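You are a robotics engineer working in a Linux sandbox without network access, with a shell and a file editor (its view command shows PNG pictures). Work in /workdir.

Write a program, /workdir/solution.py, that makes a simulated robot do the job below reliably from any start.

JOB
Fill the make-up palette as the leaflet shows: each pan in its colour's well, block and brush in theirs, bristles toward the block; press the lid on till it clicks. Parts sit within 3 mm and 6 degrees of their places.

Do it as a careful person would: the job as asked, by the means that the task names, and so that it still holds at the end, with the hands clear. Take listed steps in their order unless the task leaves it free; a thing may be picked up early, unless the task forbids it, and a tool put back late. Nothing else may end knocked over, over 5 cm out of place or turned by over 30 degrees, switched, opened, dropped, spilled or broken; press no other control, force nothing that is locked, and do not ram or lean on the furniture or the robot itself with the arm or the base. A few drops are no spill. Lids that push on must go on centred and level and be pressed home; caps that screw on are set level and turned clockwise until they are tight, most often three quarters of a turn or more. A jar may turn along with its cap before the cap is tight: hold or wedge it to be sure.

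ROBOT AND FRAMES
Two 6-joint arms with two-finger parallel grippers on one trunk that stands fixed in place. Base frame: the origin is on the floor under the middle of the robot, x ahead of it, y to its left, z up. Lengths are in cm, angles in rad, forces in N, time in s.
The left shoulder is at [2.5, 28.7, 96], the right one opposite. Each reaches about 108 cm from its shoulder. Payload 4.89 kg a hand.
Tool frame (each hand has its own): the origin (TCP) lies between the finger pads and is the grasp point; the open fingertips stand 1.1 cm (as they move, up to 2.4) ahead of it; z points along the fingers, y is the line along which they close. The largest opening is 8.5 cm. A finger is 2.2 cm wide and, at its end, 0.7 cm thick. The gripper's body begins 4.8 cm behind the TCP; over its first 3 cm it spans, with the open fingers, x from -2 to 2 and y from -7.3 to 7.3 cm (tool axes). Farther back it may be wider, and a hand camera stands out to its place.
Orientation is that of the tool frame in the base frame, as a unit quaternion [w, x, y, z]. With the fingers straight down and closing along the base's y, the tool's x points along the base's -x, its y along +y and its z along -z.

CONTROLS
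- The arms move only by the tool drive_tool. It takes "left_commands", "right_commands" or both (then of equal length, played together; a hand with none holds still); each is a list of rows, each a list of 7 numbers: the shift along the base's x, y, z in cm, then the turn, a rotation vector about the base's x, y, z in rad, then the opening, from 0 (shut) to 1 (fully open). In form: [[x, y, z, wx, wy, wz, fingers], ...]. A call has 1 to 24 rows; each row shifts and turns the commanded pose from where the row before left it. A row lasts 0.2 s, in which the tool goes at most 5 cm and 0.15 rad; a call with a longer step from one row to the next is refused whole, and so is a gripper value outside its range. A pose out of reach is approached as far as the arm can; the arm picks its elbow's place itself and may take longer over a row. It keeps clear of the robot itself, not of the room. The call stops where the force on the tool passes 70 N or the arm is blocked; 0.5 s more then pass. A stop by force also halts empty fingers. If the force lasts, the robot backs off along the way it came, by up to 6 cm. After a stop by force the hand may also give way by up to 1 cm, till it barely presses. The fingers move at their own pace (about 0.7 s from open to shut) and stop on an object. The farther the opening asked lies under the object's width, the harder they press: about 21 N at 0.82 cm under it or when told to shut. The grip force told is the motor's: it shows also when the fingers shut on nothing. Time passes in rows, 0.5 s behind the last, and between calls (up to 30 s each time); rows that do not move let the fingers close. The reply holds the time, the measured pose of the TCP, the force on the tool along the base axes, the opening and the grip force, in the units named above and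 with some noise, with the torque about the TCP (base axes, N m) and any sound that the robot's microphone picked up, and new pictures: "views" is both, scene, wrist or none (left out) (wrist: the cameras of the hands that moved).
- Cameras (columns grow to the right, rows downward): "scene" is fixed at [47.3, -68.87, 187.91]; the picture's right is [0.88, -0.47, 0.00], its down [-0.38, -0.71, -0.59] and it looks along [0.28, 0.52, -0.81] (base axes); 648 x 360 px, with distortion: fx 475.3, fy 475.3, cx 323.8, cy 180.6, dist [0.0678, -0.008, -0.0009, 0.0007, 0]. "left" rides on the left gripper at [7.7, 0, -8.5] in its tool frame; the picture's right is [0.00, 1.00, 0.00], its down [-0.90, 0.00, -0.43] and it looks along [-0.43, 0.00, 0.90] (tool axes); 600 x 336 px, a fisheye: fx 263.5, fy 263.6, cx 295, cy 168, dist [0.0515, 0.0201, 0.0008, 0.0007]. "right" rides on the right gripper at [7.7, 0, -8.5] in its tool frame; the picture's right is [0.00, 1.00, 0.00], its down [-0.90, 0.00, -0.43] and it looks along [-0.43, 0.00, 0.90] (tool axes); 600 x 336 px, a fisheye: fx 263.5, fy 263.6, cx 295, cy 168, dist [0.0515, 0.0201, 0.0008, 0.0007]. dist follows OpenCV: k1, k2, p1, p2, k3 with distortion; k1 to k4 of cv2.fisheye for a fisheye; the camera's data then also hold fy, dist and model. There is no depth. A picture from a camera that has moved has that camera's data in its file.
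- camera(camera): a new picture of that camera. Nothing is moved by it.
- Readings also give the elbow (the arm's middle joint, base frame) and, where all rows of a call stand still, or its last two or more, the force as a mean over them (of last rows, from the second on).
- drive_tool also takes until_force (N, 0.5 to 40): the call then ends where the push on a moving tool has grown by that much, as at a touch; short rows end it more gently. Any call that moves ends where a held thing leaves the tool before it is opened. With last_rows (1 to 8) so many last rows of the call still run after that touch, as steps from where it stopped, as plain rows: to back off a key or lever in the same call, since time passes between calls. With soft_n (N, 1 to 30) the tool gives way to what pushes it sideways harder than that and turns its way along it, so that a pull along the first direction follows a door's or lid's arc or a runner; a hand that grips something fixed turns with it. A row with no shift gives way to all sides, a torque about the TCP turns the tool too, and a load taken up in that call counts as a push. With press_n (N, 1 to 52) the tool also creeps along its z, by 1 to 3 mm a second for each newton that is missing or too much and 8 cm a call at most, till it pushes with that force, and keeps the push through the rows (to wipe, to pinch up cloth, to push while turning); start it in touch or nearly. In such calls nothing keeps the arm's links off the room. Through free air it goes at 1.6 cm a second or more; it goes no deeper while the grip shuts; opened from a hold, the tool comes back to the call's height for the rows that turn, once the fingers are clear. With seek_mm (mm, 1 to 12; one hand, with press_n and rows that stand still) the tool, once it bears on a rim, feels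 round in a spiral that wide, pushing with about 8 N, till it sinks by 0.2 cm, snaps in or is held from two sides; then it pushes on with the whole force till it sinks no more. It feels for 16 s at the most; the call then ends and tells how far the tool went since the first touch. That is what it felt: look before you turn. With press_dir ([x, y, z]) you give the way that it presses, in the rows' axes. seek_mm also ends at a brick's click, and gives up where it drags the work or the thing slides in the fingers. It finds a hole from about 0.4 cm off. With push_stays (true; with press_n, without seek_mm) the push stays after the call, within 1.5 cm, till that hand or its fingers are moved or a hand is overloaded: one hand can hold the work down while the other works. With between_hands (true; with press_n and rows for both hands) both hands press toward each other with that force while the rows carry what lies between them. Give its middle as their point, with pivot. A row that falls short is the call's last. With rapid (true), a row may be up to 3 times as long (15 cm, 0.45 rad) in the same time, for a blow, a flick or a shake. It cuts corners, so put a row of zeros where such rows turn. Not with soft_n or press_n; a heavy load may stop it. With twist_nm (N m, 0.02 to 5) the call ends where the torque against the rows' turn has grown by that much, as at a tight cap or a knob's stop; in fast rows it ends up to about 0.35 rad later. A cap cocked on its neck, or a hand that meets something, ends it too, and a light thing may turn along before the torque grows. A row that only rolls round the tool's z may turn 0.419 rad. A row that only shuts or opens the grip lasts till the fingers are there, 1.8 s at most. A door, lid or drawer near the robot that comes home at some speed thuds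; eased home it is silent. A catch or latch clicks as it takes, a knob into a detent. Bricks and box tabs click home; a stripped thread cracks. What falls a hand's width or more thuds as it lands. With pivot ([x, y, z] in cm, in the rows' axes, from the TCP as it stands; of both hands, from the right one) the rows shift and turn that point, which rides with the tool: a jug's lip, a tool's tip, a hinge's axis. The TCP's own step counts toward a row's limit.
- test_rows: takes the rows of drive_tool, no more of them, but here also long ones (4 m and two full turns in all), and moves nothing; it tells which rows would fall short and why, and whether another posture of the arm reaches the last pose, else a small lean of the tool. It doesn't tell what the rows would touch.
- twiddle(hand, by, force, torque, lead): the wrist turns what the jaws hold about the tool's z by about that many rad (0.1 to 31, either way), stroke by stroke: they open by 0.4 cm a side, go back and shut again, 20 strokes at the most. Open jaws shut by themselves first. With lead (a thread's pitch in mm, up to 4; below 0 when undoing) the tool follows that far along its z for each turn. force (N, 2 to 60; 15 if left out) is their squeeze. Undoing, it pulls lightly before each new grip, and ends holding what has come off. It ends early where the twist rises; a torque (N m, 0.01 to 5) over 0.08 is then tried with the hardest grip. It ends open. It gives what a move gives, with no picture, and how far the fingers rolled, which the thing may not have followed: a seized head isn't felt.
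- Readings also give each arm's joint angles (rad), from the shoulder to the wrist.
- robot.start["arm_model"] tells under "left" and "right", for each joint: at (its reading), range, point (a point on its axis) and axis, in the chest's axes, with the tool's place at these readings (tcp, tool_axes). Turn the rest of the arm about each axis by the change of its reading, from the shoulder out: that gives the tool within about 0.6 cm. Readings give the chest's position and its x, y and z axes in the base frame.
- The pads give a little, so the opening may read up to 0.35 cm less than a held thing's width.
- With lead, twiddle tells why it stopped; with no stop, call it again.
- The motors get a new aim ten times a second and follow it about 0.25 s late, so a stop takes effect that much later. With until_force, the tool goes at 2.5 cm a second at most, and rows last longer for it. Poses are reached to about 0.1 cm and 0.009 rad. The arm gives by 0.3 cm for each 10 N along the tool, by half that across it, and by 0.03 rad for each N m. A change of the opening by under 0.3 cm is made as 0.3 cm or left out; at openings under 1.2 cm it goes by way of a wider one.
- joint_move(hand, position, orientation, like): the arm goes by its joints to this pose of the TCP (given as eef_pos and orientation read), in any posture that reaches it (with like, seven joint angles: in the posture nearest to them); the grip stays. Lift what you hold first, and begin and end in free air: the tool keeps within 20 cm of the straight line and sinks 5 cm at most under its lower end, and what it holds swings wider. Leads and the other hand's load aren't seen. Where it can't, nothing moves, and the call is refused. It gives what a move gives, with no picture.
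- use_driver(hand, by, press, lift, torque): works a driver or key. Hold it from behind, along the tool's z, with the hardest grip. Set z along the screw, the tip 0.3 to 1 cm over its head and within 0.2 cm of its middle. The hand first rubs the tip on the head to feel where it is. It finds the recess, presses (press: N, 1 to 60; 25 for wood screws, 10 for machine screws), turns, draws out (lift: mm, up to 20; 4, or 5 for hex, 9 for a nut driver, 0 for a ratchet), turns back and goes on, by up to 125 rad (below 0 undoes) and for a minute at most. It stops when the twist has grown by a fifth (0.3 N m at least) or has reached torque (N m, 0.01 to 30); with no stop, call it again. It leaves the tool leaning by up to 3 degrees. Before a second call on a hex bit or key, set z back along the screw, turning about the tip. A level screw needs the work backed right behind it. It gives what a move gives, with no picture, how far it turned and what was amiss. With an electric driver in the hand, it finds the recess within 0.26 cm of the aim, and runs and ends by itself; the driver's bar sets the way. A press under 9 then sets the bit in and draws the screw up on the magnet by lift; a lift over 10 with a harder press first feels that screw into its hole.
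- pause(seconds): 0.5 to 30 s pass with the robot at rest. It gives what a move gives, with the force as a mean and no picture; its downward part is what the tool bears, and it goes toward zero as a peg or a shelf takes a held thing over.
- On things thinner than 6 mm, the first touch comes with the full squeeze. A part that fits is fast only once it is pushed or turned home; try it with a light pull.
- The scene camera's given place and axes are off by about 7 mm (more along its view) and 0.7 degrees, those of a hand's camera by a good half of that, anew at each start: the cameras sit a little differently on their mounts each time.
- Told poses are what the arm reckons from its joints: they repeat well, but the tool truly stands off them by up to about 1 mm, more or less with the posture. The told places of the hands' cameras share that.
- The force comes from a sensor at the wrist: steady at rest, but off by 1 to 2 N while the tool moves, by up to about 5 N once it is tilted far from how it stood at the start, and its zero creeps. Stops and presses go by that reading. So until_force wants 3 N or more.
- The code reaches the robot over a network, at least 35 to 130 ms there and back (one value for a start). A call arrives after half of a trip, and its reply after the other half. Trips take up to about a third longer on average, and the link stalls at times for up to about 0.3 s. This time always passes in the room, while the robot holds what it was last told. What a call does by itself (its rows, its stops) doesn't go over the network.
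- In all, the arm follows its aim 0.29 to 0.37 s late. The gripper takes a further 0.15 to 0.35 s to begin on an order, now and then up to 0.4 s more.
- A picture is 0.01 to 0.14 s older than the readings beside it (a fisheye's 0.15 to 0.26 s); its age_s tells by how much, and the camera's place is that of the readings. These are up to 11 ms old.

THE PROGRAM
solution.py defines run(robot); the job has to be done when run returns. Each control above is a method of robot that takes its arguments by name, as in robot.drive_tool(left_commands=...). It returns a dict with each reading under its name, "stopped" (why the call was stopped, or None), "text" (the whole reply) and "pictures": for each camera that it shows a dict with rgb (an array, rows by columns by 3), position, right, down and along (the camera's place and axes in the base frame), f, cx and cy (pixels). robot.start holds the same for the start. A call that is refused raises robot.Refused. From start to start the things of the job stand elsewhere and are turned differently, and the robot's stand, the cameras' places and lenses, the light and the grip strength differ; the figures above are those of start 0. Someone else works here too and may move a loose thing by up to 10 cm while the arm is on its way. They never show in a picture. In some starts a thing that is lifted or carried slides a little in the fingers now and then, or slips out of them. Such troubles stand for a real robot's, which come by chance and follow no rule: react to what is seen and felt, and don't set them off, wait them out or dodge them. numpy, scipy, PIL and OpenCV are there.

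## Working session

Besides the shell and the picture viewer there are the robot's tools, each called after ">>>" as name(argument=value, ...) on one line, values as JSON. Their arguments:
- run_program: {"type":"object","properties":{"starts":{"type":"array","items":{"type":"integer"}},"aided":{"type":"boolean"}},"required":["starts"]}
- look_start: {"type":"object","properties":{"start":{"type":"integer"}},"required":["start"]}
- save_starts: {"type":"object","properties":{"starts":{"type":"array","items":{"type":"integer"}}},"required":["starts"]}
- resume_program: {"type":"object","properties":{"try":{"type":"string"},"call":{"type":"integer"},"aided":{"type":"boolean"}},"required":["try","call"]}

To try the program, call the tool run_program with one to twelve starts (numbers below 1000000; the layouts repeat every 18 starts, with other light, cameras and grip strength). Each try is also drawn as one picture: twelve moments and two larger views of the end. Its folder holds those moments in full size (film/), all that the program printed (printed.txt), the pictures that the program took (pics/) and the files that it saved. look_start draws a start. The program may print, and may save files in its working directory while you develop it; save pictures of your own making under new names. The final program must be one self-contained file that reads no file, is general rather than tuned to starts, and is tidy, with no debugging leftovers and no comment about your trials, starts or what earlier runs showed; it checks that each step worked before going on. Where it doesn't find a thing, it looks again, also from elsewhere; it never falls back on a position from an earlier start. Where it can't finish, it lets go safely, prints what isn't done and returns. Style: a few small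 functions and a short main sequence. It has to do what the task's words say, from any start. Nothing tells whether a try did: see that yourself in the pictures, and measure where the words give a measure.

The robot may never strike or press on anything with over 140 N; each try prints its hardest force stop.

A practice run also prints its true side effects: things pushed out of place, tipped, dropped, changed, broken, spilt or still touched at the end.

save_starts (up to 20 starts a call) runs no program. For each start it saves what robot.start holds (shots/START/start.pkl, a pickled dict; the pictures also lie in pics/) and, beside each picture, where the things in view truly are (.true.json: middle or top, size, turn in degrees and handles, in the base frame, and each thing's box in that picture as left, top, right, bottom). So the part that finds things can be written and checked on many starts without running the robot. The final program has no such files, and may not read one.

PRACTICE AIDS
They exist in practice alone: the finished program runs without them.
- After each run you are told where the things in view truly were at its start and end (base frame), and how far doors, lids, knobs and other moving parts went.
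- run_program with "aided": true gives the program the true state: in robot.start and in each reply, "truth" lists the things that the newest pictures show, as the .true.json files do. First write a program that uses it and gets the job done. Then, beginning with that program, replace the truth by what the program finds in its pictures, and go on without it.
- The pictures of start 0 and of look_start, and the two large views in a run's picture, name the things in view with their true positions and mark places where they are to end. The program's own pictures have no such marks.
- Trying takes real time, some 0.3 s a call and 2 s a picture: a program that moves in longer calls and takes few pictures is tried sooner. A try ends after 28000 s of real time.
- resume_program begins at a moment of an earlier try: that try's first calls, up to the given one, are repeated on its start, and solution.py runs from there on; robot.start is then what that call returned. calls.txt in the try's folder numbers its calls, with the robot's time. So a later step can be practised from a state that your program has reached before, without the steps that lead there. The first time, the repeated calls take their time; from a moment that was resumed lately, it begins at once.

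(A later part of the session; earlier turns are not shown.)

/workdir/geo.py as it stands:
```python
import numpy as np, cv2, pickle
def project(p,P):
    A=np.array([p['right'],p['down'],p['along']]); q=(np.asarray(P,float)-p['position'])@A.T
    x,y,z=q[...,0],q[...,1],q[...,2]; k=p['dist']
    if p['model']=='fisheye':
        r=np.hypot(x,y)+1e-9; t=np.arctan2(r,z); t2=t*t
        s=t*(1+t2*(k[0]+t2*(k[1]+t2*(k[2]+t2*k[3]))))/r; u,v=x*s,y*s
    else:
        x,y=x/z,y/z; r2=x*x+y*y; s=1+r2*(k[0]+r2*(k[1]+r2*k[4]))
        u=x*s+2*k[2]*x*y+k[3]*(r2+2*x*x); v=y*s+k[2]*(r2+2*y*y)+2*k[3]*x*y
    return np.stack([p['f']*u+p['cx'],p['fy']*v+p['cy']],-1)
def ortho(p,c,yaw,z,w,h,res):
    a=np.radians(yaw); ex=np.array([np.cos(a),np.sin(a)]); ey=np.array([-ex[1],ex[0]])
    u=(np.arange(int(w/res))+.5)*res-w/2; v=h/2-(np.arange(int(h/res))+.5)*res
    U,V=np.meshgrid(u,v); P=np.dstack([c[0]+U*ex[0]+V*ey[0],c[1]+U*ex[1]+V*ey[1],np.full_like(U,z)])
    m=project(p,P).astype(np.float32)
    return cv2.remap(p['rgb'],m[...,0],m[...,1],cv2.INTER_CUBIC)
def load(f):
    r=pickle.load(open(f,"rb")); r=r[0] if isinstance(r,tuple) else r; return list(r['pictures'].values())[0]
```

```bash
cd /workdir && cat cal0.py && ls runs && ls runs/008_start0 runs/008_start0/pics && cat shots/0/pics/*scene.true.json | head -150
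```

```text
from geo import *
from scipy.optimize import least_squares
from scipy.spatial.transform import Rotation as Rot
from scipy.ndimage import map_coordinates, gaussian_filter1d
def corrected(p,d):
    A=np.array([p['right'],p['down'],p['along']]); q=dict(p)
    q['position']=p['position']+d[:3]@A
    B=Rot.from_rotvec(d[3:]).as_matrix()@A
    q['right'],q['down'],q['along']=B
    return q
def model(g):
    x0,px,y0,py,w,bx,by,bw,ox,oy=g
    sq=[(x0+i*px,y0+j*py,w/2,w/2) for i in range(4) for j in (-1,0,1)]+[(bx,by,bw/2,bw/2)]
    P=[];N=[]
    for cx,cy,a,b in sq:
        for t in np.linspace(-.7,.7,5):
            for s in (-1,1):
                P+= [(cx+s*a,cy+t*b),(cx+t*a,cy+s*b)]; N+=[(s,0),(0,s)]
    for t in np.linspace(-.85,.85,25):
        for s in (-1,1):
            P+= [(s*ox,t*oy),(t*ox,s*oy)]; N+=[(-s,0),(0,-s)]
    return np.array(P),np.array(N,float)
def world(P,c,z=None):
    a=c[2];R=np.array([[np.cos(a),-np.sin(a)],[np.sin(a),np.cos(a)]])
    return np.c_[P@R.T+c[:2],np.full(len(P),c[3])]
def run(files,c0):
    views=[load(f) for f in files]
    g=np.array([-9.5,4.4,0,4.4,2.9,8.6,3.7,4.1,11.9,7.3]); c=np.array([c0[0],c0[1],np.radians(c0[2]),75.2]); d=np.zeros(6)
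    for it,rng in enumerate([.6,.5,.3,.2,.15,.15]):
        obs=[]
        P,N=model(g)
        for p in views:
            q=corrected(p,d); gray=p['rgb'].astype(np.float32).mean(2)
            ts=np.linspace(-rng-.1,rng+.1,61)
            S=np.stack([project(q,world(P+t*N,c)) for t in ts],1)
            I=map_coordinates(gray,[S[...,1],S[...,0]],order=3,cval=0)
            G=np.gradient(gaussian_filter1d(I,1.0,axis=1),axis=1)/(ts[1]-ts[0]); G[:,np.abs(ts)>rng]=0
            k=G.argmax(1).clip(1,59); i=np.arange(len(k))
            a,b,e=G[i,k-1],G[i,k],G[i,k+1]; t=ts[k]+(ts[1]-ts[0])*.5*(a-e)/np.minimum(a-2*b+e,-1e-6)
            ok=(b>150)&(S[:,30,0]>10)&(S[:,30,0]<590)&(S[:,30,1]>5)&(S[:,30,1]<330)&(np.abs(t)<rng*.9)
            uv=project(q,world(P+t[:,None]*N,c)); tg=project(q,world(P+t[:,None]*N+.01*N[:,::-1]*[1,-1],c))-uv
            n=tg[:,::-1]*[1,-1]; n/=np.linalg.norm(n,axis=1)[:,None]
            obs.append((ok,uv,n))
        def res(x):
            P,N=model(x[:10]); W=world(P,x[10:14])
            return np.concatenate([((project(corrected(p,x[14:]),W)-uv)*n).sum(1)[ok] for p,(ok,uv,n) in zip(views,obs)]+[[100*(x[13]-75.2)] if FIXZ else [0]])
        r=least_squares(res,np.r_[g,c,d],loss='cauchy',f_scale=.5 if it>1 else 2); g,c,d=r.x[:10],r.x[10:14],r.x[14:]
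    print('g',g.round(3),'\nc',c[:2].round(3),np.degrees(c[2]).round(2),c[3].round(3),'d',d[:3].round(3),np.degrees(d[3:]).round(2),'med',np.median(np.abs(r.fun)),len(r.fun))
    return g,c,d
if __name__=='__main__':
  for FIXZ in (0,1):
    run([f'runs/004_start7/L{k}.pkl' for k in range(9)],(88.4,14.6,-90))
    run([f'runs/004_start7/R{k}.pkl' for k in range(6)],(88.4,14.6,-90))
    run([f'runs/002_start0/a{k}.pkl' for k in range(0,7)],(94.5,7.4,-91))
002_start0
003_start2
004_start7
005_start7
006_start7
007_start7
008_start0
008_start2
008_start4
008_start6
runs/008_start0:
calls.txt
film
film.png
pics
printed.txt
solution.py
views.pkl

runs/008_start0/pics:
000_left.json
000_left.png
000_right.json
000_right.png
000_scene.json
000_scene.png
001_right.json
001_right.png
002_right.json
002_right.png
003_right.json
003_right.png
005_right.json
005_right.png
006_right.json
006_right.png
009_left.json
009_left.png
010_left.json
010_left.png
011_left.json
011_left.png
013_left.json
013_left.png
014_left.json
014_left.png
016_left.json
016_left.png
017_left.json
017_left.png
019_left.json
019_left.png
{"time_s": 0.0, "things": [{"name": "palette case", "centre": [94.5, 7.4, 75.0], "size": [24.4, 15.2, 2.0], "yaw": -91.0, "tilt": 0, "foot_top_z": [74.0, 76.0], "box": [306, 131, 387, 204]}, {"name": "white pan", "centre": [84.6, -30.4, 74.6], "size": [2.8, 2.8, 1.3], "yaw": 144.0, "tilt": 0, "foot_top_z": [74.0, 75.3], "box": [379, 275, 391, 289]}, {"name": "beige pan", "centre": [81.2, 44.2, 74.6], "size": [2.8, 2.8, 1.3], "yaw": -21.0, "tilt": 0, "foot_top_z": [74.0, 75.3], "box": [252, 99, 261, 108]}, {"name": "brown pan", "centre": [79.4, -29.9, 74.6], "size": [2.8, 2.8, 1.3], "yaw": -173.0, "tilt": 0, "foot_top_z": [74.0, 75.3], "box": [358, 281, 374, 297]}, {"name": "black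 pan", "centre": [91.9, 34.8, 75.0], "size": [2.8, 2.8, 1.3], "yaw": -103.0, "tilt": 0, "foot_top_z": [74.4, 75.7], "box": [292, 105, 303, 115]}, {"name": "yellow pan", "centre": [79.0, 36.5, 75.0], "size": [2.8, 2.8, 1.3], "yaw": 167.0, "tilt": 0, "foot_top_z": [74.4, 75.7], "box": [255, 115, 265, 125]}, {"name": "orange pan", "centre": [89.9, -30.3, 74.6], "size": [2.8, 2.8, 1.3], "yaw": -83.0, "tilt": 0, "foot_top_z": [74.0, 75.3], "box": [394, 264, 409, 280]}, {"name": "red pan", "centre": [90.2, 28.7, 75.0], "size": [2.8, 2.8, 1.3], "yaw": -170.0, "tilt": 0, "foot_top_z": [74.4, 75.7], "box": [295, 118, 307, 129]}, {"name": "pink pan", "centre": [86.1, -14.2, 75.0], "size": [2.8, 2.8, 1.3], "yaw": -100.0, "tilt": 0, "foot_top_z": [74.4, 75.7], "box": [351, 223, 364, 236]}, {"name": "green pan", "centre": [91.0, -14.9, 75.0], "size": [2.8, 2.8, 1.3], "yaw": 160.0, "tilt": 0, "foot_top_z": [74.4, 75.7], "box": [368, 218, 380, 230]}, {"name": "teal pan", "centre": [85.0, 28.1, 75.0], "size": [2.8, 2.8, 1.3], "yaw": 99.0, "tilt": 0, "foot_top_z": [74.4, 75.7], "box": [281, 125, 293, 136]}, {"name": "blue pan", "centre": [75.7, 41.9, 74.6], "size": [2.8, 2.8, 1.3], "yaw": 95.0, "tilt": 0, "foot_top_z": [74.0, 75.3], "box": [238, 109, 250, 119]}, {"name": "purple pan", "centre": [80.3, -14.2, 75.0], "size": [2.8, 2.8, 1.3], "yaw": -91.0, "tilt": 0, "foot_top_z": [74.4, 75.7], "box": [332, 232, 346, 246]}, {"name": "blending block", "centre": [97.2, 27.1, 75.1], "size": [4.0, 4.0, 1.5], "yaw": -35.0, "tilt": 0, "foot_top_z": [74.4, 75.9], "box": [316, 113, 329, 125]}, {"name": "lip brush", "centre": [96.8, -17.3, 75.0], "size": [1.0, 7.2, 1.2], "yaw": -6.0, "tilt": 0, "foot_top_z": [74.4, 75.6], "box": [389, 212, 404, 235]}, {"name": "palette lid", "centre": [73.9, 7.7, 75.9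], "size": [24.4, 15.2, 3.8], "yaw": -93.0, "tilt": 0, "foot_top_z": [74.0, 77.8], "box": [245, 151, 323, 233]}]}
```

```bash
cd /workdir && cat > tmp/sheet.py <<'E'
import pickle,sys,numpy as np,cv2
from PIL import Image
s=sys.argv[1]
V=pickle.load(open(f'runs/008_start{s}/views.pkl','rb'))
ims=[]
for k,v in V.items():
    if k=='start': continue
    p=list(v['pictures'].values())[0]; im=p['rgb'][::-1,::-1].copy()
    cv2.putText(im,k,(5,20),0,.7,(255,255,0),2); ims.append(im)
while len(ims)%3: ims.append(np.zeros_like(ims[0]))
Image.fromarray(np.vstack([np.hstack(ims[i:i+3]) for i in range(0,len(ims),3)])).save(f'tmp/sheet{s}.png')
E
for s in 0 2 4 6; do python3 tmp/sheet.py $s; done
```

```text
(no output)
```

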